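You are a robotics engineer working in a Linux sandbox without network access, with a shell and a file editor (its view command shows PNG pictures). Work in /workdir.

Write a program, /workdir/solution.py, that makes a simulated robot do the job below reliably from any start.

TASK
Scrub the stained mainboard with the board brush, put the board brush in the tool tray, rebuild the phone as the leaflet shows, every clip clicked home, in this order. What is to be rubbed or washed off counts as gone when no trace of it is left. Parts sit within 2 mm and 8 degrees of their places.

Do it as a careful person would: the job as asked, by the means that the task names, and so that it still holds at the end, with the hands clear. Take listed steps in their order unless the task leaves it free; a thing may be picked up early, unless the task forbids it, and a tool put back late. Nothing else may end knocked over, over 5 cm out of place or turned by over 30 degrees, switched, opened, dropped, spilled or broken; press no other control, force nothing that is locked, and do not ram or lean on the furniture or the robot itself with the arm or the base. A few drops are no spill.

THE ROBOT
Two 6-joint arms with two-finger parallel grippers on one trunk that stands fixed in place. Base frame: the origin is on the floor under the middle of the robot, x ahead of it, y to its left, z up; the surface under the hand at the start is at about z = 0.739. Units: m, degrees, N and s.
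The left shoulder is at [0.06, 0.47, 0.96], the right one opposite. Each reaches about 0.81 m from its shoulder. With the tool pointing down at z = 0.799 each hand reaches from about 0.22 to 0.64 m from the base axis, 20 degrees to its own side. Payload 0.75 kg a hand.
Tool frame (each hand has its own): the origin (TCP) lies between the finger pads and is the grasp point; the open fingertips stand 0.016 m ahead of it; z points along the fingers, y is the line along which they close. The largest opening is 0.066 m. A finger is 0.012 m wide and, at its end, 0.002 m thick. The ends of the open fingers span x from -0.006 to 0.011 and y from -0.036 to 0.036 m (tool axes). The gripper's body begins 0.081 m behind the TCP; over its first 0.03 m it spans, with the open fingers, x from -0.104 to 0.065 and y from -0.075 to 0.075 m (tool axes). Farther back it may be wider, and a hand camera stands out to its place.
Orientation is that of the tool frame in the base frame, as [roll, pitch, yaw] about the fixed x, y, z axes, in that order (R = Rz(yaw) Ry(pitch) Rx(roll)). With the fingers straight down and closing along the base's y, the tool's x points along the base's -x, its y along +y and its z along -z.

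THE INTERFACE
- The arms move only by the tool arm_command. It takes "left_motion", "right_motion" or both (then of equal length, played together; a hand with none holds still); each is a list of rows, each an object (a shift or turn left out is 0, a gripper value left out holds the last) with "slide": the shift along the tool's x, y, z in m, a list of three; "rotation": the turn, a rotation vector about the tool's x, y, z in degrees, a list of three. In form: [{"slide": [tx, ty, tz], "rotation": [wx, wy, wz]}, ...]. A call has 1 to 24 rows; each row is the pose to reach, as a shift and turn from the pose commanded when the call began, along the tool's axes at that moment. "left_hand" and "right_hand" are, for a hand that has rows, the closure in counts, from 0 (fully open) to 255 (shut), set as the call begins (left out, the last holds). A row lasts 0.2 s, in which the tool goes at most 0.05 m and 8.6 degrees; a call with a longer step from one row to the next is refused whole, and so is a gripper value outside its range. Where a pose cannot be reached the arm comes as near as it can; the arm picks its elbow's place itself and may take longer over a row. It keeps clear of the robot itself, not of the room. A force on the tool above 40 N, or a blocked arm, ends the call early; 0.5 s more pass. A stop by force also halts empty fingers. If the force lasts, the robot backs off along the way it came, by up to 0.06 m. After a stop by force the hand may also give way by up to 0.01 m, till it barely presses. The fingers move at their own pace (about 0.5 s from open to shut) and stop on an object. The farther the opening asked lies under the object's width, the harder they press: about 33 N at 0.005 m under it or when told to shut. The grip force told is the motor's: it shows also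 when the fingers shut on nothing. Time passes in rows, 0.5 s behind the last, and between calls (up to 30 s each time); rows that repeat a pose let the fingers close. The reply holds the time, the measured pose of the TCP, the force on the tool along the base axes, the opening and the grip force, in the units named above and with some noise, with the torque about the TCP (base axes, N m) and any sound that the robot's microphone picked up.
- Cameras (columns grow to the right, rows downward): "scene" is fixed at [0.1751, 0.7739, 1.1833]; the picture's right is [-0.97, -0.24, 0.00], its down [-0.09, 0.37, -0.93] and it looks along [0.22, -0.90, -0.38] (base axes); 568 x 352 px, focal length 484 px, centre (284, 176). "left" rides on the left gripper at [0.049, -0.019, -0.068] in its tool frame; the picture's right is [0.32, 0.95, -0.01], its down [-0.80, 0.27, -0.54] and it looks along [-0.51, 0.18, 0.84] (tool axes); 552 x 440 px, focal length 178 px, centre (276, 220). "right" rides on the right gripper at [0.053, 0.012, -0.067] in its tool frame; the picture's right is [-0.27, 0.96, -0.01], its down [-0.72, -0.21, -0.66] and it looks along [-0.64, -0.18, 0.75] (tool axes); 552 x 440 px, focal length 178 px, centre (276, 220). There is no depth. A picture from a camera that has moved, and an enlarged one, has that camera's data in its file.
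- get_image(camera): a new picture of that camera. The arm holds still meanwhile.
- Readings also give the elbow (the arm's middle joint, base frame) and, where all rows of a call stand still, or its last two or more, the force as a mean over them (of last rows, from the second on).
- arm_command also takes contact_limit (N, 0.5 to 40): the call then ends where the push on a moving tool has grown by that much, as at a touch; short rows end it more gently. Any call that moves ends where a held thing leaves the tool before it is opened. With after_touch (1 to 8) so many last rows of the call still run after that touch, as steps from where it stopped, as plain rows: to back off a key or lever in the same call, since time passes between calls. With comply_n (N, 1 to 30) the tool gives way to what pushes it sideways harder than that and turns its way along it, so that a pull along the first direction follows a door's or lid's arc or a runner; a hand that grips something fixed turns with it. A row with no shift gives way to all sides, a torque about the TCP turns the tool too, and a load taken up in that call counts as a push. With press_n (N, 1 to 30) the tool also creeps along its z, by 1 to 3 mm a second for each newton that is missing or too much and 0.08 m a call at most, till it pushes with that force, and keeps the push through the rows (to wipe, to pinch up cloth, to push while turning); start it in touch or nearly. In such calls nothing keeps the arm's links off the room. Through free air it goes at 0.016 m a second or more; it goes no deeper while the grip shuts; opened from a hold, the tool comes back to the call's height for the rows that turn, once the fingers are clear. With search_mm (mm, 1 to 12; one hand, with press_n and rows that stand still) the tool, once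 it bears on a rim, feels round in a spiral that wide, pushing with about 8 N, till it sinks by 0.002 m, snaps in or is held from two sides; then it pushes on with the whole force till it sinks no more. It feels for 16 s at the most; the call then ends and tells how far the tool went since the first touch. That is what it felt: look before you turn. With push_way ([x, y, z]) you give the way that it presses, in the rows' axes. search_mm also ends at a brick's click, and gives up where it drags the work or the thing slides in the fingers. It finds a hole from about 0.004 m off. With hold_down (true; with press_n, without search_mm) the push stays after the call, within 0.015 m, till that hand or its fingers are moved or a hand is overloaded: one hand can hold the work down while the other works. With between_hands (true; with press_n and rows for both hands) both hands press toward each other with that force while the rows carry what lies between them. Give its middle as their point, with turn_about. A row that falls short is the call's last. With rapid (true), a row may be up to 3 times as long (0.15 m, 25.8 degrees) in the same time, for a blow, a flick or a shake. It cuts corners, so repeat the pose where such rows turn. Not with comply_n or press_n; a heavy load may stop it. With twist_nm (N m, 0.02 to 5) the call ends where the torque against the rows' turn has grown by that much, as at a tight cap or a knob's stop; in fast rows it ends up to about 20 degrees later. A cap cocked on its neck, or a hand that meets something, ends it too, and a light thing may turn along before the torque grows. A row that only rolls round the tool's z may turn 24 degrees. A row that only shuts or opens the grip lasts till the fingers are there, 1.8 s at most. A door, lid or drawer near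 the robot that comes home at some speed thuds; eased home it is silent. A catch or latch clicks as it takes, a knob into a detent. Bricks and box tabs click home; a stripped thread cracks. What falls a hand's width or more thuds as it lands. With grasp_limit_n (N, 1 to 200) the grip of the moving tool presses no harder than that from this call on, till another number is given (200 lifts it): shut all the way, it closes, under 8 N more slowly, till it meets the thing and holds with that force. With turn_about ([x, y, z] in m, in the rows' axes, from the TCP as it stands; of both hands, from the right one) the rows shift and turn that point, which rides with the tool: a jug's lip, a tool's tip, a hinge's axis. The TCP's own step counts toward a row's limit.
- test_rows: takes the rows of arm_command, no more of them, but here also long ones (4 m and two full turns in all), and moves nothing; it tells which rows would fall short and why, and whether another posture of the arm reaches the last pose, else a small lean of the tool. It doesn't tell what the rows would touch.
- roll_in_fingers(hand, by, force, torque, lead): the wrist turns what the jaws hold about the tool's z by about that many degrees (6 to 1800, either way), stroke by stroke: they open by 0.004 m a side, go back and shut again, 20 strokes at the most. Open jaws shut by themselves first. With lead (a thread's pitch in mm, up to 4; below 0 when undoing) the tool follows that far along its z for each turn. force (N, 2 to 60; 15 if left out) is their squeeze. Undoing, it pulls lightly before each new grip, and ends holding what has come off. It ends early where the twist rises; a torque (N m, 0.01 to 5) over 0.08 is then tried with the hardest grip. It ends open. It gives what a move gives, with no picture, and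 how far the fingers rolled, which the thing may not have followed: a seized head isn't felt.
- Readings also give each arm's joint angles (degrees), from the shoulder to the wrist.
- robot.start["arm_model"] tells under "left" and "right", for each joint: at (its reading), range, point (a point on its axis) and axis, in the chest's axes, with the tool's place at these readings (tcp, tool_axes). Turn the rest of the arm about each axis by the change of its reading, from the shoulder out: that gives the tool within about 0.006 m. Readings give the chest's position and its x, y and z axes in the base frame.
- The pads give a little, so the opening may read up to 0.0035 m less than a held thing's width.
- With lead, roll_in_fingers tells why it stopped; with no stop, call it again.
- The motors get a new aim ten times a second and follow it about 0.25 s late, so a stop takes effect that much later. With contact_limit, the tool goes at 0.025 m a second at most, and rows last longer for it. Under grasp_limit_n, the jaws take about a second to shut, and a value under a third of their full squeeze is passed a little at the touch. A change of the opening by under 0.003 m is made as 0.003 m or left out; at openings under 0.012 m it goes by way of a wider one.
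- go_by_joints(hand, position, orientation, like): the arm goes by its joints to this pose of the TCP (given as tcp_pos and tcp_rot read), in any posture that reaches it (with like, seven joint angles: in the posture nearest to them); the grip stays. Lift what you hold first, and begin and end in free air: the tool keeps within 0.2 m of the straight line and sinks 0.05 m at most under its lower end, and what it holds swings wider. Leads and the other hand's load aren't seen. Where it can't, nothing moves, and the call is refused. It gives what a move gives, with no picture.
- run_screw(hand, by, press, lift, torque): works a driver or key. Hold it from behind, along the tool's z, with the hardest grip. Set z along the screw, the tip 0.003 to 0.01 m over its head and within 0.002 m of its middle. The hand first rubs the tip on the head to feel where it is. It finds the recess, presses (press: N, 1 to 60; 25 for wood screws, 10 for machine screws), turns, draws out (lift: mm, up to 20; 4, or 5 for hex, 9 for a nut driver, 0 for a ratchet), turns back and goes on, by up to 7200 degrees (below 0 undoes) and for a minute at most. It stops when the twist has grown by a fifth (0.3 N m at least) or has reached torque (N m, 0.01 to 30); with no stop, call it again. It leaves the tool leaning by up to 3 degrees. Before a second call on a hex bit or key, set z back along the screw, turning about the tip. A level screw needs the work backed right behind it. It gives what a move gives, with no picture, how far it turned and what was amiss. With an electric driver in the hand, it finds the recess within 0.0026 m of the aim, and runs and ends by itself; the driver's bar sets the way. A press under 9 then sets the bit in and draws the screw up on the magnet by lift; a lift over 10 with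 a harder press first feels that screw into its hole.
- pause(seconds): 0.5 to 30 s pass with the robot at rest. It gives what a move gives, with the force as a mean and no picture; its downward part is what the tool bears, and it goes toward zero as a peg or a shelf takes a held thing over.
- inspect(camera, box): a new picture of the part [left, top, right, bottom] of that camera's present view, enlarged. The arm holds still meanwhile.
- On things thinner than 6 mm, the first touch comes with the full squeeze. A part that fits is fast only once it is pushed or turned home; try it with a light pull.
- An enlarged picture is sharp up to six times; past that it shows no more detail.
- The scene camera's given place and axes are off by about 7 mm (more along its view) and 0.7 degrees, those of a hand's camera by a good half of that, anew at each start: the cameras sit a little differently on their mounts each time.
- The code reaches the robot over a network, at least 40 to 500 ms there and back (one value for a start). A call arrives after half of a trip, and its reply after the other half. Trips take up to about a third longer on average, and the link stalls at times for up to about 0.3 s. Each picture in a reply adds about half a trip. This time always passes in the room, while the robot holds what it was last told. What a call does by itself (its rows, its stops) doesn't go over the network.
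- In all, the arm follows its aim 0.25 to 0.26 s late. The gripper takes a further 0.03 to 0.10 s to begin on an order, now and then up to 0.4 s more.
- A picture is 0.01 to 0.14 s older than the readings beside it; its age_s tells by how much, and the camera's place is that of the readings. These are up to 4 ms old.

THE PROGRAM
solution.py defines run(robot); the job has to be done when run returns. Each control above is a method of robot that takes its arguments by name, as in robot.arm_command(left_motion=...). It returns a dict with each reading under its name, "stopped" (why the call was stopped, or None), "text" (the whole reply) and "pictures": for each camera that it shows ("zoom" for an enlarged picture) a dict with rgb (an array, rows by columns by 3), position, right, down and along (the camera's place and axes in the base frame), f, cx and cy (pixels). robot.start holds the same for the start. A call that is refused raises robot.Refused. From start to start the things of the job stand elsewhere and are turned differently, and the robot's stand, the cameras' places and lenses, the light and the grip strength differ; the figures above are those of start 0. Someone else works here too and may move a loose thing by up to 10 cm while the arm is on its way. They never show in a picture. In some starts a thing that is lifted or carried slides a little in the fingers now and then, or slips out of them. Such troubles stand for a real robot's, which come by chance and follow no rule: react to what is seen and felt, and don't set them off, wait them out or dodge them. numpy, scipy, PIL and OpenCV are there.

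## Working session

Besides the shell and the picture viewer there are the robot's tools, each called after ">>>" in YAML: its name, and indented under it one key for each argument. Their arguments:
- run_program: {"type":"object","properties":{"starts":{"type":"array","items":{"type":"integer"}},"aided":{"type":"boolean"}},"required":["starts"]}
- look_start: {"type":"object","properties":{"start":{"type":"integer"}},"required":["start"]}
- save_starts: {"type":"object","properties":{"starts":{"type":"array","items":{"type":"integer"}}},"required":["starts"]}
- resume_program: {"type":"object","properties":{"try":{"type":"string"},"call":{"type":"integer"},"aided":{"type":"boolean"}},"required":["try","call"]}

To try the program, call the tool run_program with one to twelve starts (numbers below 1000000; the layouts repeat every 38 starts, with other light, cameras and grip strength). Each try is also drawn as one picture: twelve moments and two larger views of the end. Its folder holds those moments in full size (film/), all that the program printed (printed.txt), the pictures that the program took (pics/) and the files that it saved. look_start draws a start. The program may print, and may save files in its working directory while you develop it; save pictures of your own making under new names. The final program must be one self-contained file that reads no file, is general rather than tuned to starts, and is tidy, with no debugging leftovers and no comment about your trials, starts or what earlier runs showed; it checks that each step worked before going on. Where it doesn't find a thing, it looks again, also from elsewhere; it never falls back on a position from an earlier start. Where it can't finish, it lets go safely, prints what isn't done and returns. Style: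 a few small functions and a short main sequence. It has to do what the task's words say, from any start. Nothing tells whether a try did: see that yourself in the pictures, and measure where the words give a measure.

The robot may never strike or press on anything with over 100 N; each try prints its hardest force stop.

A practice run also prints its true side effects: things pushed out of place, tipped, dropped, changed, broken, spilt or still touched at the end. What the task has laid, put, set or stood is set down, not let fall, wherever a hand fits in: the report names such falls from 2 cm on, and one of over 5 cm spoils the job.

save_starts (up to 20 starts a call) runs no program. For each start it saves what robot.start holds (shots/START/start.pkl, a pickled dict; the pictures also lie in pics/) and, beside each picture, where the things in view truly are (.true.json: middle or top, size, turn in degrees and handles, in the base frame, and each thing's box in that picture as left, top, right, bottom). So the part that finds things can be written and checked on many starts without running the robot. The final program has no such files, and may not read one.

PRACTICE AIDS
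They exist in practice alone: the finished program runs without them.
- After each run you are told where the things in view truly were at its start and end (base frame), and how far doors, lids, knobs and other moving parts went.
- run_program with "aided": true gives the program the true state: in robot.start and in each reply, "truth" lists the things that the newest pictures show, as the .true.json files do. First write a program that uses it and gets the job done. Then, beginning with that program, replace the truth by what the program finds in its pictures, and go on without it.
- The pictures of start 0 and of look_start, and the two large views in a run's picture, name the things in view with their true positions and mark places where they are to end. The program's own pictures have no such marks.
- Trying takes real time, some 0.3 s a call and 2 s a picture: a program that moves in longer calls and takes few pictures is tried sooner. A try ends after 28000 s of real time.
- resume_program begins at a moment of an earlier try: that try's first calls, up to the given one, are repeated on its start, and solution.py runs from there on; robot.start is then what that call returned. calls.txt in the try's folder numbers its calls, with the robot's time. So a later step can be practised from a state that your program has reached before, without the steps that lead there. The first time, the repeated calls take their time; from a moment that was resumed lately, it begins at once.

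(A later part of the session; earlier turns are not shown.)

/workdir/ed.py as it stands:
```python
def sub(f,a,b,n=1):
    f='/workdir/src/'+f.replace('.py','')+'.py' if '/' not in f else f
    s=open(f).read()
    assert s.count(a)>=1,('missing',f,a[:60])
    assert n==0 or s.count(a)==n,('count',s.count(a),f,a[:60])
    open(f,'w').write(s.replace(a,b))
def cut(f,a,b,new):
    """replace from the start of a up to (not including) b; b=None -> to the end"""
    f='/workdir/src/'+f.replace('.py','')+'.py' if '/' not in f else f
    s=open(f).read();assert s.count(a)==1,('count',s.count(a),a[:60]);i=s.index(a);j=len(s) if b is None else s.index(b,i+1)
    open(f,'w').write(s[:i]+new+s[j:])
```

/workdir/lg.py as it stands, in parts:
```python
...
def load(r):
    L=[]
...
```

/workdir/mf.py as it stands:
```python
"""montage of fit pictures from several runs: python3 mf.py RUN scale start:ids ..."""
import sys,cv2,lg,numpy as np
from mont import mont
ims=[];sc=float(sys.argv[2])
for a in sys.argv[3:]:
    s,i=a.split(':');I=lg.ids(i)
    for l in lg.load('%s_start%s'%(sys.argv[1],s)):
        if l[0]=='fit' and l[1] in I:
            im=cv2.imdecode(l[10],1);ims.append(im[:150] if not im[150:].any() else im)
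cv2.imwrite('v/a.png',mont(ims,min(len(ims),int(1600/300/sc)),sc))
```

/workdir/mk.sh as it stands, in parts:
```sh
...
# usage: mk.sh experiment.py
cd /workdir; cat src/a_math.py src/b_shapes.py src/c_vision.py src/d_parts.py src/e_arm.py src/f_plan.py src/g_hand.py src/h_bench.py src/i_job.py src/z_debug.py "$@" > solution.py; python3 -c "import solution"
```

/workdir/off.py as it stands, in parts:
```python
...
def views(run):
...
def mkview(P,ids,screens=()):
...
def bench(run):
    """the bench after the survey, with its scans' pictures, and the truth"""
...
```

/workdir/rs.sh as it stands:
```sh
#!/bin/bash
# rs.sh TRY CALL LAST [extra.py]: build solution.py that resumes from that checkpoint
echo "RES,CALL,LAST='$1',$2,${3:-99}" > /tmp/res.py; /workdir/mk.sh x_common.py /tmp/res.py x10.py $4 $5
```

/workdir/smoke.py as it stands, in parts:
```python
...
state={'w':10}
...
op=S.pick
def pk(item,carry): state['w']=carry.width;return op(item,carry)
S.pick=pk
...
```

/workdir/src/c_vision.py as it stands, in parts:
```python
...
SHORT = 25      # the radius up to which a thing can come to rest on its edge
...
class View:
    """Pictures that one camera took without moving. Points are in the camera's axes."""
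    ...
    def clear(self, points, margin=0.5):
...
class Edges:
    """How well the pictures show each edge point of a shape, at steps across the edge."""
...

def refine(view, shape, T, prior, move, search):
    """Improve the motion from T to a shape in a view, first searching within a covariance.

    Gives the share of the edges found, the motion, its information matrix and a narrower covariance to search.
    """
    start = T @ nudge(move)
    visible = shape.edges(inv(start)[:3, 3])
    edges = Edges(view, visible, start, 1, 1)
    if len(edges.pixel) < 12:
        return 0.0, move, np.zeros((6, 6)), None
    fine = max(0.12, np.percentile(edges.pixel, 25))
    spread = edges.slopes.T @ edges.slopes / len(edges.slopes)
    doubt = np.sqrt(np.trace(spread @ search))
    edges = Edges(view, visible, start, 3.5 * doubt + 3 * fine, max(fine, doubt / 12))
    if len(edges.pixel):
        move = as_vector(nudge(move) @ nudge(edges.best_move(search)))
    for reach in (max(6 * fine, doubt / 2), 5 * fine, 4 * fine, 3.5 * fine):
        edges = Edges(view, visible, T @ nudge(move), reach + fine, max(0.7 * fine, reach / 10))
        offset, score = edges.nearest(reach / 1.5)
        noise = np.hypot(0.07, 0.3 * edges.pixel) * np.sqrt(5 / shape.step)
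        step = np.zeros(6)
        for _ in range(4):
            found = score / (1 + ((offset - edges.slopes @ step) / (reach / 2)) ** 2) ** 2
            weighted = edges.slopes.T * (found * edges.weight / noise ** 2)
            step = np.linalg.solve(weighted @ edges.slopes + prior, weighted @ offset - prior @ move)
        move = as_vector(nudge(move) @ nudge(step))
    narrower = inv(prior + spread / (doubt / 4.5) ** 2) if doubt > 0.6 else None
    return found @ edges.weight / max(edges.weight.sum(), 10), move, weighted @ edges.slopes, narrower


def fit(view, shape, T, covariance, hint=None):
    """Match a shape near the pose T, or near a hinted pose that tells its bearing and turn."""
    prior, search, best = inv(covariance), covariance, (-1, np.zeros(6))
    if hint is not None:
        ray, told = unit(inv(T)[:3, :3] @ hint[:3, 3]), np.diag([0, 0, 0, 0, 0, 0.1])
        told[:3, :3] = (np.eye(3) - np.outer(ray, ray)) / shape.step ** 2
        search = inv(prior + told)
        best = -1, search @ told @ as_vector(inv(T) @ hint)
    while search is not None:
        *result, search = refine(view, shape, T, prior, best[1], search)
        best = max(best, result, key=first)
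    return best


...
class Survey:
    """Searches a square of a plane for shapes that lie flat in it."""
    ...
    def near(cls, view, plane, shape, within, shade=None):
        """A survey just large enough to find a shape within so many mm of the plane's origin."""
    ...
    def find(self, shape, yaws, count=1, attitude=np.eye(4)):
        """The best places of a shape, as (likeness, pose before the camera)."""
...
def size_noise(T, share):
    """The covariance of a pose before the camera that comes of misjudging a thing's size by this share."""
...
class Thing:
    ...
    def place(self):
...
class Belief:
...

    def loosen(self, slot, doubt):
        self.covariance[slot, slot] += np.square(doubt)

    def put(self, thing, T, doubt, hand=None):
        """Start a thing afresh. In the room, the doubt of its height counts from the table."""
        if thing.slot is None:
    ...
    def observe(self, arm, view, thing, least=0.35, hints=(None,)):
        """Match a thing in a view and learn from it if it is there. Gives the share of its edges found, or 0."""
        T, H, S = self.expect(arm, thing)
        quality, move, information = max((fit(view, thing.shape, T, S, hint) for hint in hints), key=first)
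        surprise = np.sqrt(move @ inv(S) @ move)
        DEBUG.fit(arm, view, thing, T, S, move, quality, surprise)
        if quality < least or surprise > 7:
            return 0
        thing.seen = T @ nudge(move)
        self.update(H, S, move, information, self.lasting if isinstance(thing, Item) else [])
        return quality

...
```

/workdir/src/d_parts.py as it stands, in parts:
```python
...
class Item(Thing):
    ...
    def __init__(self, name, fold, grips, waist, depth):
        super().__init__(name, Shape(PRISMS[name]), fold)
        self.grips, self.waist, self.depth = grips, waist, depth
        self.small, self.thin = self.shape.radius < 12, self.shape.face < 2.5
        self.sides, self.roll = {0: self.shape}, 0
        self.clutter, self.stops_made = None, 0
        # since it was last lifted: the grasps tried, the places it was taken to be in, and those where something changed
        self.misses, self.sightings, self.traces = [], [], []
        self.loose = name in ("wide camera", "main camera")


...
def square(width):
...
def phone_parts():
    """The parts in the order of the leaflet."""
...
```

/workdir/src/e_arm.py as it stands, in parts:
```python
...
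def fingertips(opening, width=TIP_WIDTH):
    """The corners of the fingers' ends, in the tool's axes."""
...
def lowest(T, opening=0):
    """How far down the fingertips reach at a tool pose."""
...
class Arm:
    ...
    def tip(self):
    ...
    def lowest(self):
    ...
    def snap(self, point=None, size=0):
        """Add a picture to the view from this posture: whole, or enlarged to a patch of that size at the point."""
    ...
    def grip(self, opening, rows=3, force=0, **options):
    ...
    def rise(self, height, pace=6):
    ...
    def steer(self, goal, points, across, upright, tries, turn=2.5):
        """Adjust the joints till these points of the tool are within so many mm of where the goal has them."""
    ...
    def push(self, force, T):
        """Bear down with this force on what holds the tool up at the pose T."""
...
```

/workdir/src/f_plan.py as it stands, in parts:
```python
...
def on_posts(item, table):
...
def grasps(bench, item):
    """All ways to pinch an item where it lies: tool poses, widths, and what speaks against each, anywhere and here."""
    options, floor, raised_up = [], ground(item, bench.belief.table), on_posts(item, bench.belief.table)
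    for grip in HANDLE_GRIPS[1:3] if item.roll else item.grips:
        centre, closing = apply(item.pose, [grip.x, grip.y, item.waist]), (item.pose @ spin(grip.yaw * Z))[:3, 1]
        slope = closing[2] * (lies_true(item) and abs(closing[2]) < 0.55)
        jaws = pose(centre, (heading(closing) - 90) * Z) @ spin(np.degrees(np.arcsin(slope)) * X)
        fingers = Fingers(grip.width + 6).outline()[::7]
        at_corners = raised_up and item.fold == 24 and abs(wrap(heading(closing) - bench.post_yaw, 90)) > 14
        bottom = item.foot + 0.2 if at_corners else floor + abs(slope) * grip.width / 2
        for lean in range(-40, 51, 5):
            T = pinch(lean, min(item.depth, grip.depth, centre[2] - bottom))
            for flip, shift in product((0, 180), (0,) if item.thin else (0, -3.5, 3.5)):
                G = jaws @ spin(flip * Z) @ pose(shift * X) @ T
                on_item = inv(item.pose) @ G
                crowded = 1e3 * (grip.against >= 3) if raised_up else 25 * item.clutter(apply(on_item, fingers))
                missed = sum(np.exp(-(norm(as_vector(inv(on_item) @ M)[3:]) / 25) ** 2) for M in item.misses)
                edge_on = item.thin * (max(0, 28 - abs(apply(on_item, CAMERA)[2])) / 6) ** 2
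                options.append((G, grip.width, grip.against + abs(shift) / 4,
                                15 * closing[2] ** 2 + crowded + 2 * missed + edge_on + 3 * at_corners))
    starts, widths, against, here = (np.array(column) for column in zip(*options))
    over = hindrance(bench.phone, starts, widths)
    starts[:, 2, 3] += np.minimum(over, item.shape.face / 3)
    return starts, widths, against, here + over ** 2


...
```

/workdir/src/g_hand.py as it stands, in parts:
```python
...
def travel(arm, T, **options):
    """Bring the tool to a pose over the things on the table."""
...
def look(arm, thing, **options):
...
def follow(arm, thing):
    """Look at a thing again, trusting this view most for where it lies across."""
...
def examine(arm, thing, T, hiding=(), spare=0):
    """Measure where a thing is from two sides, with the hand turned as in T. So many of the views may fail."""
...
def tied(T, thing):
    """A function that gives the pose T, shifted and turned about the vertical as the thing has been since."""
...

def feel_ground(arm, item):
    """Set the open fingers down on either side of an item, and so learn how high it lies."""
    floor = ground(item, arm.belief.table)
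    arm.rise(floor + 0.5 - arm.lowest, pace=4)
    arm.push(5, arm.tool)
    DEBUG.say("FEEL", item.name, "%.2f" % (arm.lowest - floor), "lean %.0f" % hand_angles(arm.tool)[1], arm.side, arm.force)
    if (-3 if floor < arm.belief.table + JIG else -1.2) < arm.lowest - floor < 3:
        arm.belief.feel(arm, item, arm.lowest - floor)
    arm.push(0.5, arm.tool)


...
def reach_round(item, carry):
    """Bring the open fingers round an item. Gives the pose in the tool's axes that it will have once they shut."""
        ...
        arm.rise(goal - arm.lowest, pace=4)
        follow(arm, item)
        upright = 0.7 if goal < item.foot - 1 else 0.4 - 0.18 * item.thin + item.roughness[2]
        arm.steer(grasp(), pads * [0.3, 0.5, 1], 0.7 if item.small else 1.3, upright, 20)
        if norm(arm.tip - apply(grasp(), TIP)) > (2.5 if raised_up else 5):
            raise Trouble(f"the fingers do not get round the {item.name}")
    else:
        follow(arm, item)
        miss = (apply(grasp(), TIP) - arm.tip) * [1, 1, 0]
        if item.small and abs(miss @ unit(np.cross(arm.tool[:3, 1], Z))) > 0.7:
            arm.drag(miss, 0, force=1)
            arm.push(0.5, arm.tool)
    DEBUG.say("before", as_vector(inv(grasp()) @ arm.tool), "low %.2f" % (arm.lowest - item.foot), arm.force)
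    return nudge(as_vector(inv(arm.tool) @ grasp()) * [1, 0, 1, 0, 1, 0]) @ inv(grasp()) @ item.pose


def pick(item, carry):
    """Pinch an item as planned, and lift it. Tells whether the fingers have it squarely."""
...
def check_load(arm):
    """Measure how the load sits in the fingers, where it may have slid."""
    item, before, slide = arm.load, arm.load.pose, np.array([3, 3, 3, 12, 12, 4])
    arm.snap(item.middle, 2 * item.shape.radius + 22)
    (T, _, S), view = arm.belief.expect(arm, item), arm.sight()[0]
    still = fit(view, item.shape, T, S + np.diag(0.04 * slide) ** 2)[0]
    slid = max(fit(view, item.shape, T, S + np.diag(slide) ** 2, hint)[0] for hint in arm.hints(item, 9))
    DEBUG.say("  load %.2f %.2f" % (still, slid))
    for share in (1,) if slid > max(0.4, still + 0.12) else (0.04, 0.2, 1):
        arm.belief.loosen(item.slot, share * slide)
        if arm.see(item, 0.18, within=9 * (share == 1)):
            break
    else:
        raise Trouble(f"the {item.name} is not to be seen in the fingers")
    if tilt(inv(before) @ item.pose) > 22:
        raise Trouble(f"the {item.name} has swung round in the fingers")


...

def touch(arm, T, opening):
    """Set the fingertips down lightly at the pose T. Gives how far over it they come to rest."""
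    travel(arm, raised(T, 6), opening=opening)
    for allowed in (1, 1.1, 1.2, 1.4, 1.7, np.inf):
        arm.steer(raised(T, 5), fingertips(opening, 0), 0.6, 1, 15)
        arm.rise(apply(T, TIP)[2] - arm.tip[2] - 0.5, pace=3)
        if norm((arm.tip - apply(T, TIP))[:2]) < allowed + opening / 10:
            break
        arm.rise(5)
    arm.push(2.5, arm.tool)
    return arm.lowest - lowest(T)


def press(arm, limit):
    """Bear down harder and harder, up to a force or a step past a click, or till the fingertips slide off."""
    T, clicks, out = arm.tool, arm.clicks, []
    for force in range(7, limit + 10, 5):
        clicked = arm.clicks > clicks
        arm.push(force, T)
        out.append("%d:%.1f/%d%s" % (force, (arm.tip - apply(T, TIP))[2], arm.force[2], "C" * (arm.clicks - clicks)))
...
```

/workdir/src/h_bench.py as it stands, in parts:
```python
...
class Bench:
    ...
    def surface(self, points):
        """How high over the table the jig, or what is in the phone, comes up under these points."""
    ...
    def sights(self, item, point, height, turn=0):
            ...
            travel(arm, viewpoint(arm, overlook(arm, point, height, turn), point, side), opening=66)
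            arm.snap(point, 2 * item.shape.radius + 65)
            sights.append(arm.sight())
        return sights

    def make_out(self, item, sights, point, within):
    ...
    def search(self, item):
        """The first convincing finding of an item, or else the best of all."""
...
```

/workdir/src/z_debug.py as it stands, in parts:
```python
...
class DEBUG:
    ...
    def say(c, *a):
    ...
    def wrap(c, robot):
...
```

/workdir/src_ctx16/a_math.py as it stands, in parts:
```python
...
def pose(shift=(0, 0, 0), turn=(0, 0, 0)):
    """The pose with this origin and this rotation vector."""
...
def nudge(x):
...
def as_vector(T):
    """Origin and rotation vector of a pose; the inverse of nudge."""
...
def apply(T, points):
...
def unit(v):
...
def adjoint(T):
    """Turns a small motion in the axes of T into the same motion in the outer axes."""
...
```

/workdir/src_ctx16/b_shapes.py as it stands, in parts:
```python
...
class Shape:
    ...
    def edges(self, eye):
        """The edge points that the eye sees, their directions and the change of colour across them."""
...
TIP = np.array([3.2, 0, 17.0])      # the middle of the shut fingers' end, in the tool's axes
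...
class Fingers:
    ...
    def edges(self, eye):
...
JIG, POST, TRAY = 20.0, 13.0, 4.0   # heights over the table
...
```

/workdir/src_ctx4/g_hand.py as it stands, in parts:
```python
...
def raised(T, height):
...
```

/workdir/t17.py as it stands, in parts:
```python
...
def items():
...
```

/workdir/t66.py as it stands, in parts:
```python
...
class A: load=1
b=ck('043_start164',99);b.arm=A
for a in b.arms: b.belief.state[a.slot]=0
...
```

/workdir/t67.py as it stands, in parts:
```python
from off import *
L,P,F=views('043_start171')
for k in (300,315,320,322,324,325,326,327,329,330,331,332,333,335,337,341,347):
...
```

```bash
cd /workdir; for s in 193 198 219; do grep -a "CHECKPOINT" runs/044_start$s/log.txt | awk '{printf "%s%s ", $2, substr($5,1,4)}'; echo; done; grep -a -B4 "not where it was" runs/044_start219/log.txt runs/044_start193/log.txt | sed 's/ sd .*//; s/  */ /g; s/^runs[^[]*//' | cut -c1-140; grep -a "SHUT\|FEEL\|before" runs/044_start{193,198,219}/log.txt | sed 's/  */ /g; s/^runs.044_start//; s/.log.txt//' | grep -B1 "SHUT \(fing\|camera b\|board sh\|coin motor [5-9]\)" | grep -v "^--" | cut -c1-100
```

```text
180s]stai 473s]boar 563s]self 811s]coin 2618s]earp 2972s]wide 3177s]main 3441s]stai 3628s]loud 3853s]char 4031s]flat 4307s]link 4493s]boar 4777s]fing 4948s]back 5250s]came 5424s] 
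154s]stai 470s]boar 551s]self 1078s]coin 1322s]earp 1450s]wide 1673s]main 1821s]stai 1935s]loud 2142s]char 2285s]flat 2471s]link 2606s]boar 2806s]fing 2950s]back 3258s]came 3499s] 
219s]stai 591s]boar 689s]self 1164s]coin 1356s]earp 1664s]wide 2170s]main 2471s]stai 2718s]loud 2973s]char 3251s]flat 3418s]link 3662s]boar 4178s]fing 4494s]back 4807s]came 5000s] 
[196 278s] INSPECT 21 board brush h134 score 1.45 like 2 [340.3 27.6 -1. ] off 0 tilt 1 yaw -89 true [339. 30.] 0 -89.0
[196 278s] plan board brush left direct [-89. 10. 0.] [-27. 7. 0.] 10.2 cost 0.7
[206 292s] fit 22 pic 115 l board brush q 0.68 s 1.3 [-0.37 -0.01 1.76 -0.24 -1.05 0.68]
[210 296s] fit 23 pic 117 l board brush q 0.26 s 5.8 [13.03 7.05 6.03 -2.47 -0.25 -1.47]
[210 296s] TROUBLE the board brush is not where it was
--
[515 869s] fit 59 pic 204 r selfie camera q 0.38 s 2.2 [-0.8 9.84 3.76 0.73 0.48 -0.35]
[516 872s] steer 1 from [ 0.78 0.14 -1.69 0.37 0.06 0.11] to [ 0.34 0.63 -1.62 0.6 0.13 0.08] q [ 32. 47. 94. 68. 57. -130.]
[518 875s] FEEL selfie camera 3.35 lean 50 right [-5.9 -4. 11.5]
[522 878s] fit 60 pic 205 r selfie camera q 0.02 s 0.2 [ 0.11 0.83 0.13 -0.01 0.01 -0.02]
[522 878s] TROUBLE the selfie camera is not where it was
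--
[3273 5026s] FEEL back cover -0.88 lean 27 right [-18.1 -8.1 4.1]
[3278 5031s] fit 500 pic 1038 r back cover q 0.84 s 1.6 [ 0.43 -1.24 0.47 0.05 0.07 0.1 ]
[3291 5045s] steer 13 from [ 2.29 -0.86 5.76 -0.01 -0.86 0.23] to [-0.57 0.04 -0.32 0.42 -0.13 0.64] q [ 18. 67. 35. -26. 96. 120.]
[3294 5046s] fit 501 pic 1039 r back cover q 0.40 s 7.3 [-1.55 -0.74 1.92 0.01 0.12 -1.46]
[3294 5046s] TROUBLE the back cover is not where it was
193:[686 1057s] before [-0.35 -0.16 0.56 -0.27 -0.31 -0.05] low -0.84 [ 1.8 -0.8 0.2]
193:[687 1060s] SHUT coin motor 9.0 of 9.8
193:[1436 2531s] before [-0.24 0.61 -0.01 -0.21 -0.16 -0.1 ] low 0.11 [-3.3 4.1 4.5]
193:[1437 2534s] SHUT coin motor 8.6 of 9.8
193:[2974 4609s] before [-0.12 0.42 -0.13 0.04 -0.46 0.01] low -1.72 [ 3.4 2.1 -1.9]
193:[2975 4611s] SHUT board shield 31.7 of 32.4
193:[3019 4674s] before [ 1.08 -0.68 -0.68 -0.14 0.67 -0.4 ] low -0.04 [-4.8 5.8 6. ]
193:[3020 4676s] SHUT board shield 31.7 of 32.4
193:[3134 4835s] before [ 0.8 -0.21 0.11 -0.39 0.07 -0.44] low -2.36 [ 3.2 -2.2 -1.4]
193:[3135 4838s] SHUT fingerprint sensor 10.9 of 11.6
193:[3485 5310s] before [ 0.34 -0.45 -0.36 -0.4 0.16 -0.5 ] low 0.26 [-3.9 0.4 -0.6]
193:[3486 5313s] SHUT camera bezel 18.2 of 19.0
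198:[892 1130s] before [ 0.43 -0.13 -0.43 -0.2 0.29 0.2 ] low -0.39 [ 1.7 -0.5 -1.6]
198:[893 1132s] SHUT coin motor 8.7 of 9.8
198:[2196 2665s] before [-0.25 -0.11 -0.35 0.12 0.17 0. ] low -1.46 [ 5.4 0.9 -1.8]
198:[2197 2668s] SHUT board shield 31.6 of 32.4
198:[2238 2720s] before [ 0.86 1.71 -0.34 -0.36 0.3 0.1 ] low 0.12 [-0.4 1.7 6.3]
198:[2239 2722s] SHUT board shield 31.6 of 32.4
198:[2345 2853s] before [ 0.37 0.19 -0.22 -0.02 0.05 -0.54] low -1.70 [-1.1 1.1 -2. ]
198:[2346 2855s] SHUT fingerprint sensor 11.0 of 11.6
198:[2728 3320s] before [ 0.13 0.1 0.79 -0.26 0.4 0.11] low -2.14 [-4. -1.1 0. ]
198:[2729 3322s] SHUT camera bezel 33.1 of 33.9
198:[2769 3382s] before [ 0.93 0.39 -0.42 0.03 -0. 0.38] low 0.27 [-5.5 11.2 5.7]
198:[2770 3384s] SHUT camera bezel 33.1 of 33.9
219:[757 1243s] before [ 0.2 -0.89 0.03 0.06 -1.1 0.19] low -0.55 [ 6.5 -5.1 -2.2]
219:[758 1245s] SHUT coin motor 8.9 of 9.8
219:[2375 3789s] before [-0.91 -0.5 -0.13 0.3 -0.24 -0.02] low -1.88 [ 3.8 0.2 -1.3]
219:[2376 3792s] SHUT board shield 31.7 of 32.4
219:[2423 3865s] before [ 1.39 1.56 -0.75 -0.08 0.42 -0. ] low -0.06 [-1.4 -1.2 4.8]
219:[2424 3869s] SHUT board shield 42.2 of 42.8
219:[2659 4256s] before [-0.34 0.29 0.03 0.04 0.21 -0.15] low -1.76 [ 6.7 -5.9 -3.2]
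219:[2660 4259s] SHUT fingerprint sensor 10.9 of 11.6
219:[2704 4325s] before [ 0.4 -0.33 0.04 -0.08 0.94 0.09] low -0.26 [-5.8 -6.9 6.7]
219:[2705 4327s] SHUT fingerprint sensor 10.9 of 11.6
219:[2738 4374s] before [-0.58 1.76 0.23 -0.27 0.55 0.25] low 0.04 [ -6.5 -13.2 6.1]
219:[2739 4377s] SHUT fingerprint sensor 10.9 of 11.6
219:[3062 4879s] before [ 0.31 -0.55 -0.19 0.07 -0.14 0.11] low 0.09 [-3. -0.9 0.4]
219:[3063 4882s] SHUT camera bezel 18.2 of 19.0
```

```bash
cd /workdir; cat t69.py; for n in selfie coin earpiece wide "main cam" mainboard loudspeaker charging battery ribbon shield fingerprint cover bezel; do echo -n "$n: "; timeout 100 python3 t69.py "$n" phone | cut -c1-700; done
```

```text
import re,glob,sys,numpy as np
name=sys.argv[1];R=[]
for d in sorted(glob.glob('runs/03[5-9]_*')+glob.glob('runs/04*')):
    L=open(d+'/log.txt').read().split('\n');z=t=lean=x=None
    for k,l in enumerate(L):
        if 'INSPECT' in l and name in l and float(re.search(r'score (\S+)',l)[1])>.8:
            m=re.search(r'like \S+ \[(.*?)\].*true \[(.*?)\] (\S+)',l)
            if m:
                p=np.array(m[1].split(),float)
                if np.hypot(*(p[:2]-np.array(m[2].split(),float)))<15: z,t=p[2],float(m[3])
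        if '] plan' in l: lean=float(re.search(r'(direct|STOP) \[(.*?)\]',l)[2].split()[1])
        if '] before' in l and ' low ' in l: x=np.array(re.search(r'before \[(.*?)\]',l)[1].split(),float);low=float(re.search(r'low (\S+)',l)[1])
        if 'SHUT' in l and name in l and z is not None and x is not None:
            res='ok'
            for n in L[k+1:]:
                if 'TROUBLE' in n: res='MISS' if 'missed' in n else 'DROP%d'%(int(n[1:].split()[0])-int(l[1:].split()[0])) if 'left the' in n else 'other';break
                if 'MISFIT' in n or 'INSPECT' in n: break
            R.append(('table' if z<8 else 'post' if z<18 else 'phone',abs(lean),'%d:x%.1f,y%.1f,z%.1f%s %s'%(lean,x[0],x[1],low,'U'*(t>45),res)))
for w in sys.argv[2:]: print(w,' | '.join(r[2] for r in sorted(R) if r[0]==w))
selfie: phone 5:x-0.8,y0.5,z8.5 MISS | -10:x-1.3,y-0.6,z1.1 other | 10:x1.2,y-1.1,z1.9 MISS | 20:x0.3,y-0.1,z1.1 DROP2 | 25:x0.7,y-0.2,z2.5 ok | 35:x-1.2,y-0.8,z1.7 ok | -40:x-0.4,y-0.7,z1.7 MISS | -40:x-0.6,y-0.1,z1.3 MISS | 40:x0.4,y0.1,z1.8 MISS | 45:x0.1,y0.3,z0.6 MISS | 45:x0.5,y0.3,z2.5 MISS | 45:x0.6,y0.6,z1.6 ok | 50:x-1.1,y0.3,z2.9 ok
coin: phone 
earpiece: phone -10:x-0.2,y-0.2,z2.5 ok | 40:x-0.1,y0.8,z3.9 MISS | 40:x-0.4,y0.6,z3.6 ok
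wide: phone 5:x-2.9,y-0.7,z5.5 ok | 25:x-0.3,y-0.9,z2.7 ok | 30:x-0.2,y0.5,z3.1 MISS | 30:x0.1,y0.5,z3.1 DROP14 | 40:x0.1,y0.0,z2.4 MISS
main cam: phone 
mainboard: phone 
loudspeaker: phone 40:x-0.2,y0.2,z2.1 MISS | 40:x-0.6,y0.6,z2.5 MISS | 40:x-0.8,y0.2,z1.4 other | 40:x-1.5,y0.2,z2.4 MISS | 40:x0.8,y0.8,z1.3 MISS
charging: phone 
battery: phone 
ribbon: phone 
shield: phone 25:x-0.7,y-0.2,z0.6 DROP5 | 25:x-0.9,y0.9,z1.0 ok | 25:x0.2,y0.1,z0.9 MISS
fingerprint: phone 5:x-0.3,y2.2,z-1.1 ok | 10:x-0.8,y0.7,z-0.1 ok | 15:x0.8,y-0.1,z0.1 MISS | 20:x-0.1,y0.1,z0.1 ok | 25:x1.9,y-1.0,z0.0 DROP2 | -40:x0.9,y1.2,z0.3 ok | 40:x-0.8,y-0.1,z0.0 ok | 40:x0.8,y0.1,z0.6 MISS
cover: phone -10:x0.2,y-0.9,z-1.6 DROP5 | 10:x-0.0,y0.1,z7.2 DROP4 | 10:x-0.4,y0.1,z0.3 MISS | 10:x0.2,y-0.7,z0.4 MISS | -15:x-0.2,y-0.9,z0.1 MISS | -15:x-0.5,y-0.0,z0.2 MISS | 15:x1.5,y-0.2,z0.8 MISS | 20:x0.4,y-0.1,z-0.6 other | 20:x0.6,y0.2,z0.1 other | 20:x1.1,y0.1,z-1.8 ok | -25:x0.9,y-0.1,z0.7 MISS | 25:x-0.5,y0.5,z0.2 MISS | 25:x-0.9,y0.3,z-1.3 ok | 25:x0.2,y0.3,z-0.4 other | 25:x0.5,y-0.1,z-1.4 MISS | 25:x0.6,y-0.3,z-0.1 other | 25:x0.8,y0.4,z-0.8 ok | -30:x-0.2,y-0.2,z-1.3 ok | -30:x-0.3,y0.3,z0.5 MISS | 30:x-0.3,y0.5,z-1.6 MISS | 30:x0.1,y-0.1,z-1.0 ok | 30:x0.4,y-0.0,z-1.6 DROP4 | 30:x0.5,y-0.9,z-1.5 ok | -35:x-0.0,y1.0,z0.5 MISS | 35:x-0.2,y0.3,z0.2 ok | 35:x-0.3,y-0.5,z0.6 ok | 35:x-0.
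bezel: phone 5:x-2.3,y-0.2,z-0.5 ok | 10:x-0.3,y0.0,z-0.1 ok | 10:x1.1,y0.5,z0.5 ok | 10:x1.3,y1.2,z0.4 ok | 10:x1.9,y2.2,z-1.0 ok | -20:x0.7,y0.9,z3.9 MISS | 20:x-2.8,y-1.4,z5.0 MISS | 25:x1.7,y-0.2,z2.2 ok | 30:x0.7,y0.4,z0.3 other | -35:x0.7,y0.0,z0.1 ok | 35:x-0.5,y-0.4,z0.2 ok | 35:x0.1,y-0.4,z0.1 ok | 35:x0.2,y0.4,z0.5 ok | -40:x-0.2,y-1.0,z8.7 MISS | -40:x-0.3,y-0.8,z0.1 other | -40:x0.5,y0.8,z0.5 other
```

```bash
cd /workdir; cat > t72.py <<'EOF'
"""large changes between successive held fits, in tip axes; share of points shown"""
from off import *
import os
sh={p.name:p.shape for p in phone_parts()};shown={}
for d in sorted(glob.glob('runs/04[34]_*')):
    run=os.path.basename(d);L,P,Fs=views(run);last=None
    for k,l in sorted(Fs.items()):
        if l[2] not in sh: continue
        if l[13] is not True: last=None;continue
        T=l[5]@nudge(l[7]);M=P[l[3][0]][9];v=View();v.screens=l[4];s=sh[l[2]]
        if s.radius<SHORT and l[8]>.3: shown.setdefault(l[2],[]).append(v.clear(apply(T,s.edges(inv(T)[:3,3])[0])).mean())
        N=pose(-TIP)@M@T
        if last is not None and l[8]>.18:
            m=as_vector(N@inv(last));c=N[:3,3]-last[:3,3];ray=unit(N[:3,3]+TIP-M[:3,3]);c=c-ray*(c@ray)
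            if norm(m[3:])>6 or norm(c)>2.5: print(run[-3:],k,l[2][:10],'q%.2f'%l[8],np.round(c,1),np.round(m[3:]))
        if l[8]>.18: last=N
for n,v in shown.items(): print(n,np.round(np.percentile(v,[0,2,10,50]),2))
EOF
timeout 200 python3 -u t72.py | sed 's/  */ /g'
```

```text
154 218 charging b q0.69 [-2.3 -0. -1.2] [-1. -4. 1.]
158 51 selfie cam q0.66 [-0.8 0.2 -0.4] [ -4. -10. 3.]
158 350 fingerprin q0.70 [ 0. -0.4 0.1] [ 4. 6. -1.]
158 352 fingerprin q0.65 [-0.2 0.4 -0.2] [-5. -5. -0.]
159 83 coin motor q0.55 [-0.1 0.1 -0.1] [-3. 18. 0.]
159 87 coin motor q0.69 [ -2.1 -10.6 -0.4] [ 22. 10. -19.]
161 49 selfie cam q0.74 [-5. 1.7 -3. ] [-8. 42. 2.]
164 58 selfie cam q0.84 [-1.6 0.2 -1. ] [ 0. 10. -0.]
164 62 selfie cam q0.76 [-0.7 -6.4 0.3] [-9. 3. 10.]
164 183 coin motor q0.69 [-1.1 2.8 -1.2] [-3. 27. 2.]
167 372 fingerprin q0.69 [0.1 0.1 0.1] [-1. 8. 1.]
168 84 coin motor q0.62 [0.1 0.1 0. ] [ 0. 7. -0.]
171 321 loudspeake q0.81 [-1.9 -1.6 -0.9] [-0. 19. -0.]
171 323 loudspeake q0.87 [3.1 0.2 1.5] [0. 3. 1.]
178 397 back cover q0.86 [-3.2 -0.1 0.3] [ -3. -11. -3.]
180 55 selfie cam q0.84 [-2.1 -8.2 -0.7] [-2. 2. 0.]
180 57 selfie cam q0.74 [ 1. -4.8 0.7] [ 2. 26. 0.]
180 156 wide camer q0.77 [ 0.6 -0.2 0.4] [2. 7. 1.]
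181 86 coin motor q0.81 [-2.7 -3.5 -0.9] [ 3. 11. -4.]
181 88 coin motor q0.78 [6.7 5.4 1.6] [ 1. 3. -1.]
193 65 selfie cam q0.76 [-1.8 0.4 -0.8] [-0. 6. 0.]
193 91 coin motor q0.62 [-0.9 2.9 -1. ] [ 1. 26. -1.]
198 54 selfie cam q0.69 [-4.8 -0.5 -3. ] [-5. 43. 1.]
198 170 wide camer q0.59 [-0.2 0. -0.1] [-1. 6. -1.]
198 203 main camer q0.73 [0.3 0.5 0.1] [ -5. -13. -2.]
198 376 fingerprin q0.72 [-0. -0. -0.] [1. 9. 0.]
202 58 selfie cam q0.72 [-1. 10.5 -3.4] [ 0. -3. -1.]
202 440 selfie cam q0.74 [-0.4 -1.4 0. ] [-1. 19. 0.]
202 451 selfie cam q0.60 [0.4 0.3 0.1] [0. 7. 0.]
202 453 selfie cam q0.92 [-0.7 4.4 -1.3] [-1. 6. 0.]
219 104 coin motor q0.72 [-2.9 -0.3 -1.4] [ 2. 5. -2.]
selfie camera [0.06 0.18 0.36 0.61]
coin motor [0.41 0.43 0.48 0.72]
earpiece [0.42 0.43 0.47 0.68]
wide camera [0.41 0.47 0.49 0.69]
main camera [0.64 0.64 0.68 0.72]
loudspeaker [0.69 0.77 0.8 0.82]
charging board [0.71 0.74 0.76 0.82]
fingerprint sensor [0.56 0.61 0.65 0.73]
camera bezel [0.83 0.83 0.85 0.87]
```

```bash
cd /workdir; timeout 100 python3 mf.py 043 0.85 161:48,49 164:182,183 180:57 159:83; cp v/a.png v/b.png;  timeout 100 python3 mf.py 044 0.85 198:53,54 193:90,91 202:440 219:104; python3 -c "
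import cv2,numpy as np
a,b=cv2.imread('v/b.png'),cv2.imread('v/a.png');cv2.imwrite('v/a.png',np.vstack([a,b]))"
```

```text
(no output)
```

View /workdir/v/a.png

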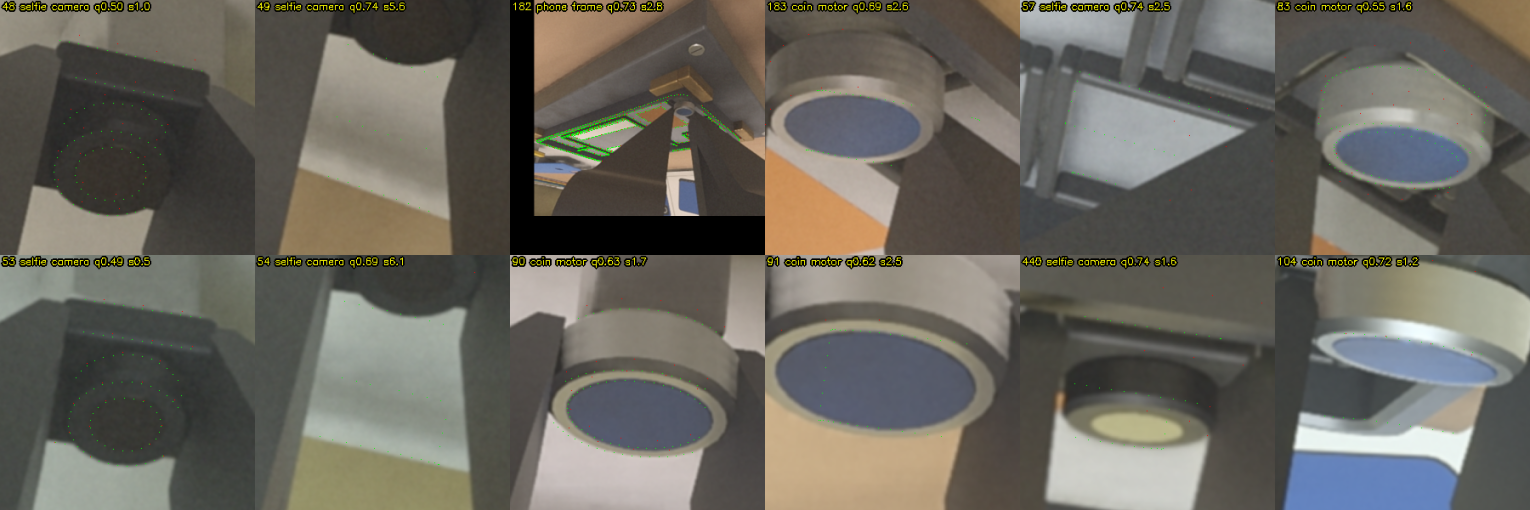

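```bash
cd /workdir; cat > /tmp/e.py <<'EOF'
import sys; sys.path.insert(0,'/workdir')
from ed import *
sub('c_vision','def refine(view, shape, T, prior, move, search):','def refine(view, shape, T, prior, move, search, due):')
sub('c_vision','''    Gives the share of the edges found, the motion, its information matrix and a narrower covariance to search.
''','''    Gives the share of the edges found, of no fewer than are due, the motion, its information matrix
    and a narrower covariance to search.
''')
sub('c_vision','max(edges.weight.sum(), 10), move','max(edges.weight.sum(), due, 10), move')
sub('c_vision','''    while search is not None:
        *result, search = refine(view, shape, T, prior, best[1], search)
        best = max(best, result, key=first)
    return best
''','''    due = 0.9 * Edges(view, shape.edges(inv(T)[:3, 3]), T, 1, 1).weight.sum() if shape.radius < SHORT else 0
    while search is not None:
        *result, search = refine(view, shape, T, prior, best[1], search, due)
        best = max(best, result, key=first)
    quality, move, information = best
    return quality * (move @ prior @ move < 7 ** 2), move, information
''')
sub('c_vision','''        surprise = np.sqrt(move @ inv(S) @ move)
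        DEBUG.fit(arm, view, thing, T, S, move, quality, surprise)
        if quality < least or surprise > 7:''','''        DEBUG.fit(arm, view, thing, T, S, move, quality, np.sqrt(move @ inv(S) @ move))
        if quality < least:''')
sub('c_vision','''    def loosen(self, slot, doubt):
        self.covariance[slot, slot] += np.square(doubt)
''','''    def loosen(self, slot, doubt):
        """Add doubt to some of the state: to each of its entries, or along the columns of a matrix."""
        root = np.diag(doubt) if np.ndim(doubt) == 1 else doubt
        self.covariance[np.ix_(slot, slot)] += root @ root.T
''')
sub('g_hand','''    item, before, slide = arm.load, arm.load.pose, np.array([3, 3, 3, 12, 12, 4])
''','''    item, before = arm.load, arm.load.pose
    slide = adjoint(inv(item.pose) @ pose(TIP - 2 * Z)) * [3, 0.5, 3, 3, 12, 3]
''')
sub('g_hand','S + np.diag(0.04 * slide) ** 2)[0]','S + 0.04 ** 2 * slide @ slide.T)[0]')
sub('g_hand','S + np.diag(slide) ** 2, hint)','S + slide @ slide.T, hint)')
# table picks
cut('g_hand','''        miss = (apply(grasp(), TIP) - arm.tip) * [1, 1, 0]''','''    DEBUG.say("before"''','''        if item.small and norm((arm.tip - apply(grasp(), TIP))[:2]) > 0.8:
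            arm.rise(5)
            alight(arm, grasp(), 0.7)
''')
cut('g_hand','def touch(arm, T, opening):','def press(','''def touch(arm, T, opening):
    """Bear down lightly with the fingertips at the pose T. Gives how far over it they come to rest."""
    travel(arm, raised(T, 6), opening=opening)
    alight(arm, T, 1 + opening / 10)
    arm.push(2.5, arm.tool)
    return arm.lowest - lowest(T)


''')
sub('g_hand','def feel_ground(arm, item):','''def alight(arm, T, allowed):
    """Set the fingertips down from just over the pose T, and again if they land more than so many mm off."""
    for slack in (0, 0.1, 0.2, 0.4, 0.7, np.inf):
        arm.steer(raised(T, 5), fingertips(arm.opening, 0), 0.6, 1, 15)
        arm.rise(apply(T, TIP)[2] - arm.tip[2] - 0.5, pace=3)
        if norm((arm.tip - apply(T, TIP))[:2]) < allowed + slack:
            return
        arm.rise(5)


def feel_ground(arm, item):''')
sub('f_plan','''else floor + abs(slope) * grip.width / 2
''','''else floor + abs(slope) * grip.width / 2 + 0.9 * item.chunky
''')
sub('d_parts','''        self.sides, self.roll''','''        self.chunky = self.small and not self.thin
        self.sides, self.roll''')
sub('f_plan','np.minimum(over, item.shape.face / 3)','np.minimum(over, item.shape.face / 3) * (len(item.misses) % 2 == 0)')
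# landmark
sub('h_bench','''            arm.snap(point, 2 * item.shape.radius + 65)
''','''            arm.snap(point, 2 * item.shape.radius + 65)
            if item.small and self.surface(point) and height < 100:
                look(arm, self.phone, within=4)
''')
EOF
python3 /tmp/e.py; grep -n "def reach_round" -A44 src/g_hand.py | head -60
```

```text
99:def reach_round(item, carry):
100-    """Bring the open fingers round an item. Gives the pose in the tool's axes that it will have once they shut."""
101-    arm, table, grasp, pads = carry.arm, carry.arm.belief.table, tied(carry.start, item), fingertips(carry.width)
102-    item.laid = False
103-    examine(arm, item, grasp())
104-    item.misses.append(inv(item.pose) @ grasp())
105-    raised_up, in_phone, is_part = on_posts(item, table), item.foot > table + JIG + 1.5, isinstance(item, Part)
106-    flat = abs(wrap(tilt(item.pose), 180)) < max(3, 150 / max(15, item.shape.radius))
107-    if raised_up and is_part and item.broad:
108-        feel_middle(arm, item, grasp())
109-    opening = carry.width + 8 + 5 * raised_up - 3 * in_phone
110-    above = 3 + apply(item.pose, item.shape.hull)[:, 2].max() - lowest(grasp())
111-    travel(arm, raised(grasp(), above + 2), opening=opening)
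112-    follow(arm, item)
113-    arm.steer(raised(grasp(), above), pads, 1, 2, 15, turn=0.6 if item.thin else 2.5)
114-    item.loose = True
115-    if is_part and flat and (item.thin or not in_phone) and not (raised_up and item.shape.radius > 40):
116-        feel_ground(arm, item)
117-    goal = lowest(grasp(), opening)
118-    if item.thin and not flat:
119-        arm.rise(goal - 1.5 - arm.lowest, pace=3)
120-    elif goal > ground(item, table) + 0.6 or abs(arm.lowest - goal) > 1.5:
121-        arm.rise(goal - arm.lowest, pace=4)
122-        follow(arm, item)
123-        upright = 0.7 if goal < item.foot - 1 else 0.4 - 0.18 * item.thin + item.roughness[2]
124-        arm.steer(grasp(), pads * [0.3, 0.5, 1], 0.7 if item.small else 1.3, upright, 20)
125-        if norm(arm.tip - apply(grasp(), TIP)) > (2.5 if raised_up else 5):
126-            raise Trouble(f"the fingers do not get round the {item.name}")
127-    else:
128-        follow(arm, item)
129-        if item.small and norm((arm.tip - apply(grasp(), TIP))[:2]) > 0.8:
130-            arm.rise(5)
131-            alight(arm, grasp(), 0.7)
132-    DEBUG.say("before", as_vector(inv(grasp()) @ arm.tool), "low %.2f" % (arm.lowest - item.foot), arm.force)
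133-    return nudge(as_vector(inv(arm.tool) @ grasp()) * [1, 0, 1, 0, 1, 0]) @ inv(grasp()) @ item.pose
134-
135-
136-def pick(item, carry):
137-    """Pinch an item as planned, and lift it. Tells whether the fingers have it squarely."""
138-    arm, held = carry.arm, reach_round(item, carry)
139-    height = arm.tip[2]
140-    arm.grip(0, 6, force=3 * (arm.lowest < ground(item, arm.belief.table) + 0.5), grasp_limit_n=15)
141-    DEBUG.say("SHUT %s %.1f of %.1f" % (item.name, arm.opening, carry.width))
142-    squarely = abs(arm.opening + 0.7 - carry.width) < (1.5 if item.small or item.foot > arm.belief.table + JIG else 3.5)
143-    if arm.opening < 0.5 * min(carry.width, 12) or not squarely and item.foot > arm.belief.table + POST - 4:
```

```bash
cd /workdir; cat > /tmp/e.py <<'EOF'
import sys; sys.path.insert(0,'/workdir')
from ed import *
sub('f_plan','0.9 * item.chunky','0.75 * item.chunky')
cut('g_hand','def reach_round(item, carry):','''    flat = abs(wrap(''','''def reach_round(item, carry, phone):
    """Bring the open fingers round an item. Gives the pose in the tool's axes that it will have once they shut."""
    arm, table, pads = carry.arm, carry.arm.belief.table, fingertips(carry.width)
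    raised_up, in_phone, is_part = on_posts(item, table), item.foot > table + JIG + 1.5, isinstance(item, Part)
    landmark = phone if in_phone and item.chunky else item      # single views mistake the frame's ribs for such a part
    grasp, place, item.laid = tied(carry.start, landmark), tied(item.pose, landmark), False
    item.misses.append(inv(item.pose) @ grasp())
    examine(arm, landmark, grasp())
''')
sub('g_hand','follow(arm, item)','follow(arm, landmark)',3)
sub('g_hand','''    DEBUG.say("before",''','''    if landmark is phone:
        item.pose = place()
    DEBUG.say("before",''')
sub('g_hand','def pick(item, carry):','def pick(item, carry, phone):')
sub('g_hand','reach_round(item, carry)\n','reach_round(item, carry, phone)\n')
sub('i_job','pick(item, carry)','pick(item, carry, bench.phone)')
sub('/workdir/smoke.py',"def pk(item,carry): state['w']=carry.width;return op(item,carry)","def pk(item,carry,ph): state['w']=carry.width;return op(item,carry,ph)")
EOF
python3 /tmp/e.py; ./rs.sh x 0; cat > t73.py <<'EOF'
"""replay held fits with the slide prior"""
from off import *
import os
sh={p.name:p.shape for p in phone_parts()}
cases={'043_start159':[83,87],'043_start161':[49],'043_start164':[58,62,183],'043_start171':[321],'043_start178':[397],'043_start180':[55],'043_start181':[86],'044_start193':[91],'044_start198':[54,203,376],'044_start202':[58,440,453],'044_start219':[104]}
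for run,ks in cases.items():
    L,P,Fs=views(run)
    for k in ks:
        l=Fs[k];s=sh[l[2]];T=l[5];M=P[l[3][0]][9];v=mkview(P,l[3],l[4])
        A=adjoint(inv(M@T)@pose(TIP-2*Z));sl=A*[3,.5,3,3,12,3];S=size_noise(T,.001+.28/s.radius)+np.diag([.2,.2,.2,.7,.7,.7])**2
        still=fit(v,s,T,S+.04**2*sl@sl.T)[0]
        H=[None,Survey.near(v,T@pose(s.face*Z),s,9).find(s,(-6,-3,0,3,6))[0][1]]
        q,m,_=max((fit(v,s,T,S+sl@sl.T,h) for h in H),key=first)
        x=np.array([3,.5,3,3,12,3])*(sl.T@np.linalg.solve(S+sl@sl.T,m))
        print(run[-3:],k,l[2][:8],'old %.2f still %.2f slid %.2f'%(l[8],still,q),np.round(x,1),'SLID'*int(q>max(.4,still+.12)))
EOF
timeout 200 python3 -u t73.py
```

```text
159 83 coin mot old 0.55 still 0.33 slid 0.55 [-0.5 -0.1  1.8 -2.3 17.8  0. ] SLID
159 87 coin mot old 0.69 still 0.34 slid 0.47 [ 2.3 -0.1  1.8 -0.7 18.5 -0.1] SLID
161 49 selfie c old 0.74 still 0.51 slid 0.59 [-2.4  0.  -8.3 -5.8 42.1  1.2] 
164 58 selfie c old 0.84 still 0.50 slid 0.75 [-0.9 -0.  -1.9  0.2 10.5 -0.2] SLID
164 62 selfie c old 0.76 still 0.53 slid 0.52 [-0.2 -0.   0.1  0.   0.1 -0.1] 
164 183 coin mot old 0.69 still 0.55 slid 0.53 [-0.1  0.   0.1 -0.2  0.4  0.2] 
171 321 loudspea old 0.81 still 0.66 slid 0.66 [ 0.  -0.  -0.1  0.2 -0.   0.1] 
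178 397 back cov old 0.86 still 0.37 slid 0.84 [ -0.6   0.1   1.1  -3.3 -10.6  -0. ] SLID
180 55 selfie c old 0.84 still 0.56 slid 0.54 [-1.4  0.   0.   2.1 29.9 -1. ] 
181 86 coin mot old 0.81 still 0.58 slid 0.70 [-4.  -0.   2.4  0.7 12.  -1. ] 
193 91 coin mot old 0.62 still 0.47 slid 0.51 [-0.2 -0.   0.6  1.1  1.9 -0.8] 
198 54 selfie c old 0.69 still 0.50 slid 0.71 [-1.4 -0.1 -8.6 -3.8 42.7  0.6] SLID
198 203 main cam old 0.73 still 0.55 slid 0.73 [  0.7   0.1   1.3  -2.  -13.2  -0.8] SLID
198 376 fingerpr old 0.72 still 0.45 slid 0.73 [-0.1 -0.  -0.3  0.7  8.7  0.1] SLID
202 58 selfie c old 0.72 still 0.57 slid 0.68 [-1.1 -0.1  1.3  0.4 16.7 -0.7] 
202 440 selfie c old 0.74 still 0.58 slid 0.66 [-0.7  0.   0.5  0.2 16.7 -0.1] 
202 453 selfie c old 0.92 still 0.30 slid 0.76 [-0.3 -0.2 -2.7 -0.   9.4 -0.2] SLID
219 104 coin mot old 0.72 still 0.61 slid 0.60 [-0.3  0.1  0.6  0.1 -0.   0.2] 
```

```bash
cd /workdir; cat > /tmp/e.py <<'EOF'
import sys; sys.path.insert(0,'/workdir')
from ed import *
sub('c_vision','''    return quality * (move @ prior @ move < 7 ** 2), move, information
''','''    surprise = np.sqrt(move @ prior @ move)
    return quality * np.interp(surprise, [3 if due else 6, 7.5], [1, 0]), move, information
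''')
sub('g_hand','still + 0.12','still + 0.15')
EOF
python3 /tmp/e.py; ./rs.sh x 0; timeout 200 python3 -u t73.py | grep "198\|161"; sed -n '/^def scrub/,/^def lay_finger/p' src/i_job.py | head -5; grep -n "BRUSH_SIDES" -B1 -A12 src/b_shapes.py | cut -c1-150
```

```text
161 49 selfie c old 0.74 still 0.51 slid 0.53 [ 0.   0.   0.  -0.   2.4 -0. ] 
198 54 selfie c old 0.69 still 0.50 slid 0.51 [-0.1  0.   0.2 -0.   1.5 -0.1] 
198 203 main cam old 0.73 still 0.31 slid 0.73 [  0.7   0.1   1.3  -2.  -13.2  -0.8] SLID
198 376 fingerpr old 0.72 still 0.45 slid 0.73 [-0.1 -0.  -0.3  0.7  8.7  0.1] SLID
def scrub(bench, board):
    """Brush the board till no stain shows and then once more, and lay the brush back."""
    brush = bench.brush
    bench.locate(board)
    if bench.post_yaw is None:
227-                        -89.4, 2) - [0, 9]
228:BRUSH_SIDES = {     # by how far it has rolled
229-    0: [(part, None, top, ORANGE) for part, top in zip(BRUSH_PLAN, (13.5, 10.6, 7.6))]
230-    + [(rect(-70.5, -11, -4.2, 4.2, 1), None, 13, WHITE)],
231-    180: [(part, None, 6, ORANGE) for part in BRUSH_PLAN] + [(rect(64, 88, -4.5, 4.5, 3), None, 14, PLATE)],
232-    **{90 * side: [(BRUSH_PROFILE * [1, -side], None, 7.5, ORANGE), (rect(64, 88, -9, 2) * [1, -side], None, 10, PLATE)]
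233-       for side in (-1, 1)}}
234:PRISMS["board brush"] = BRUSH_SIDES[0]
235-BRISTLES = pose([81, 0, 0.3], -3 * Y)     # where they bear, in the brush's axes
236-BOARD_MIDDLE = np.array([-11, -9.5, 3.1])
```

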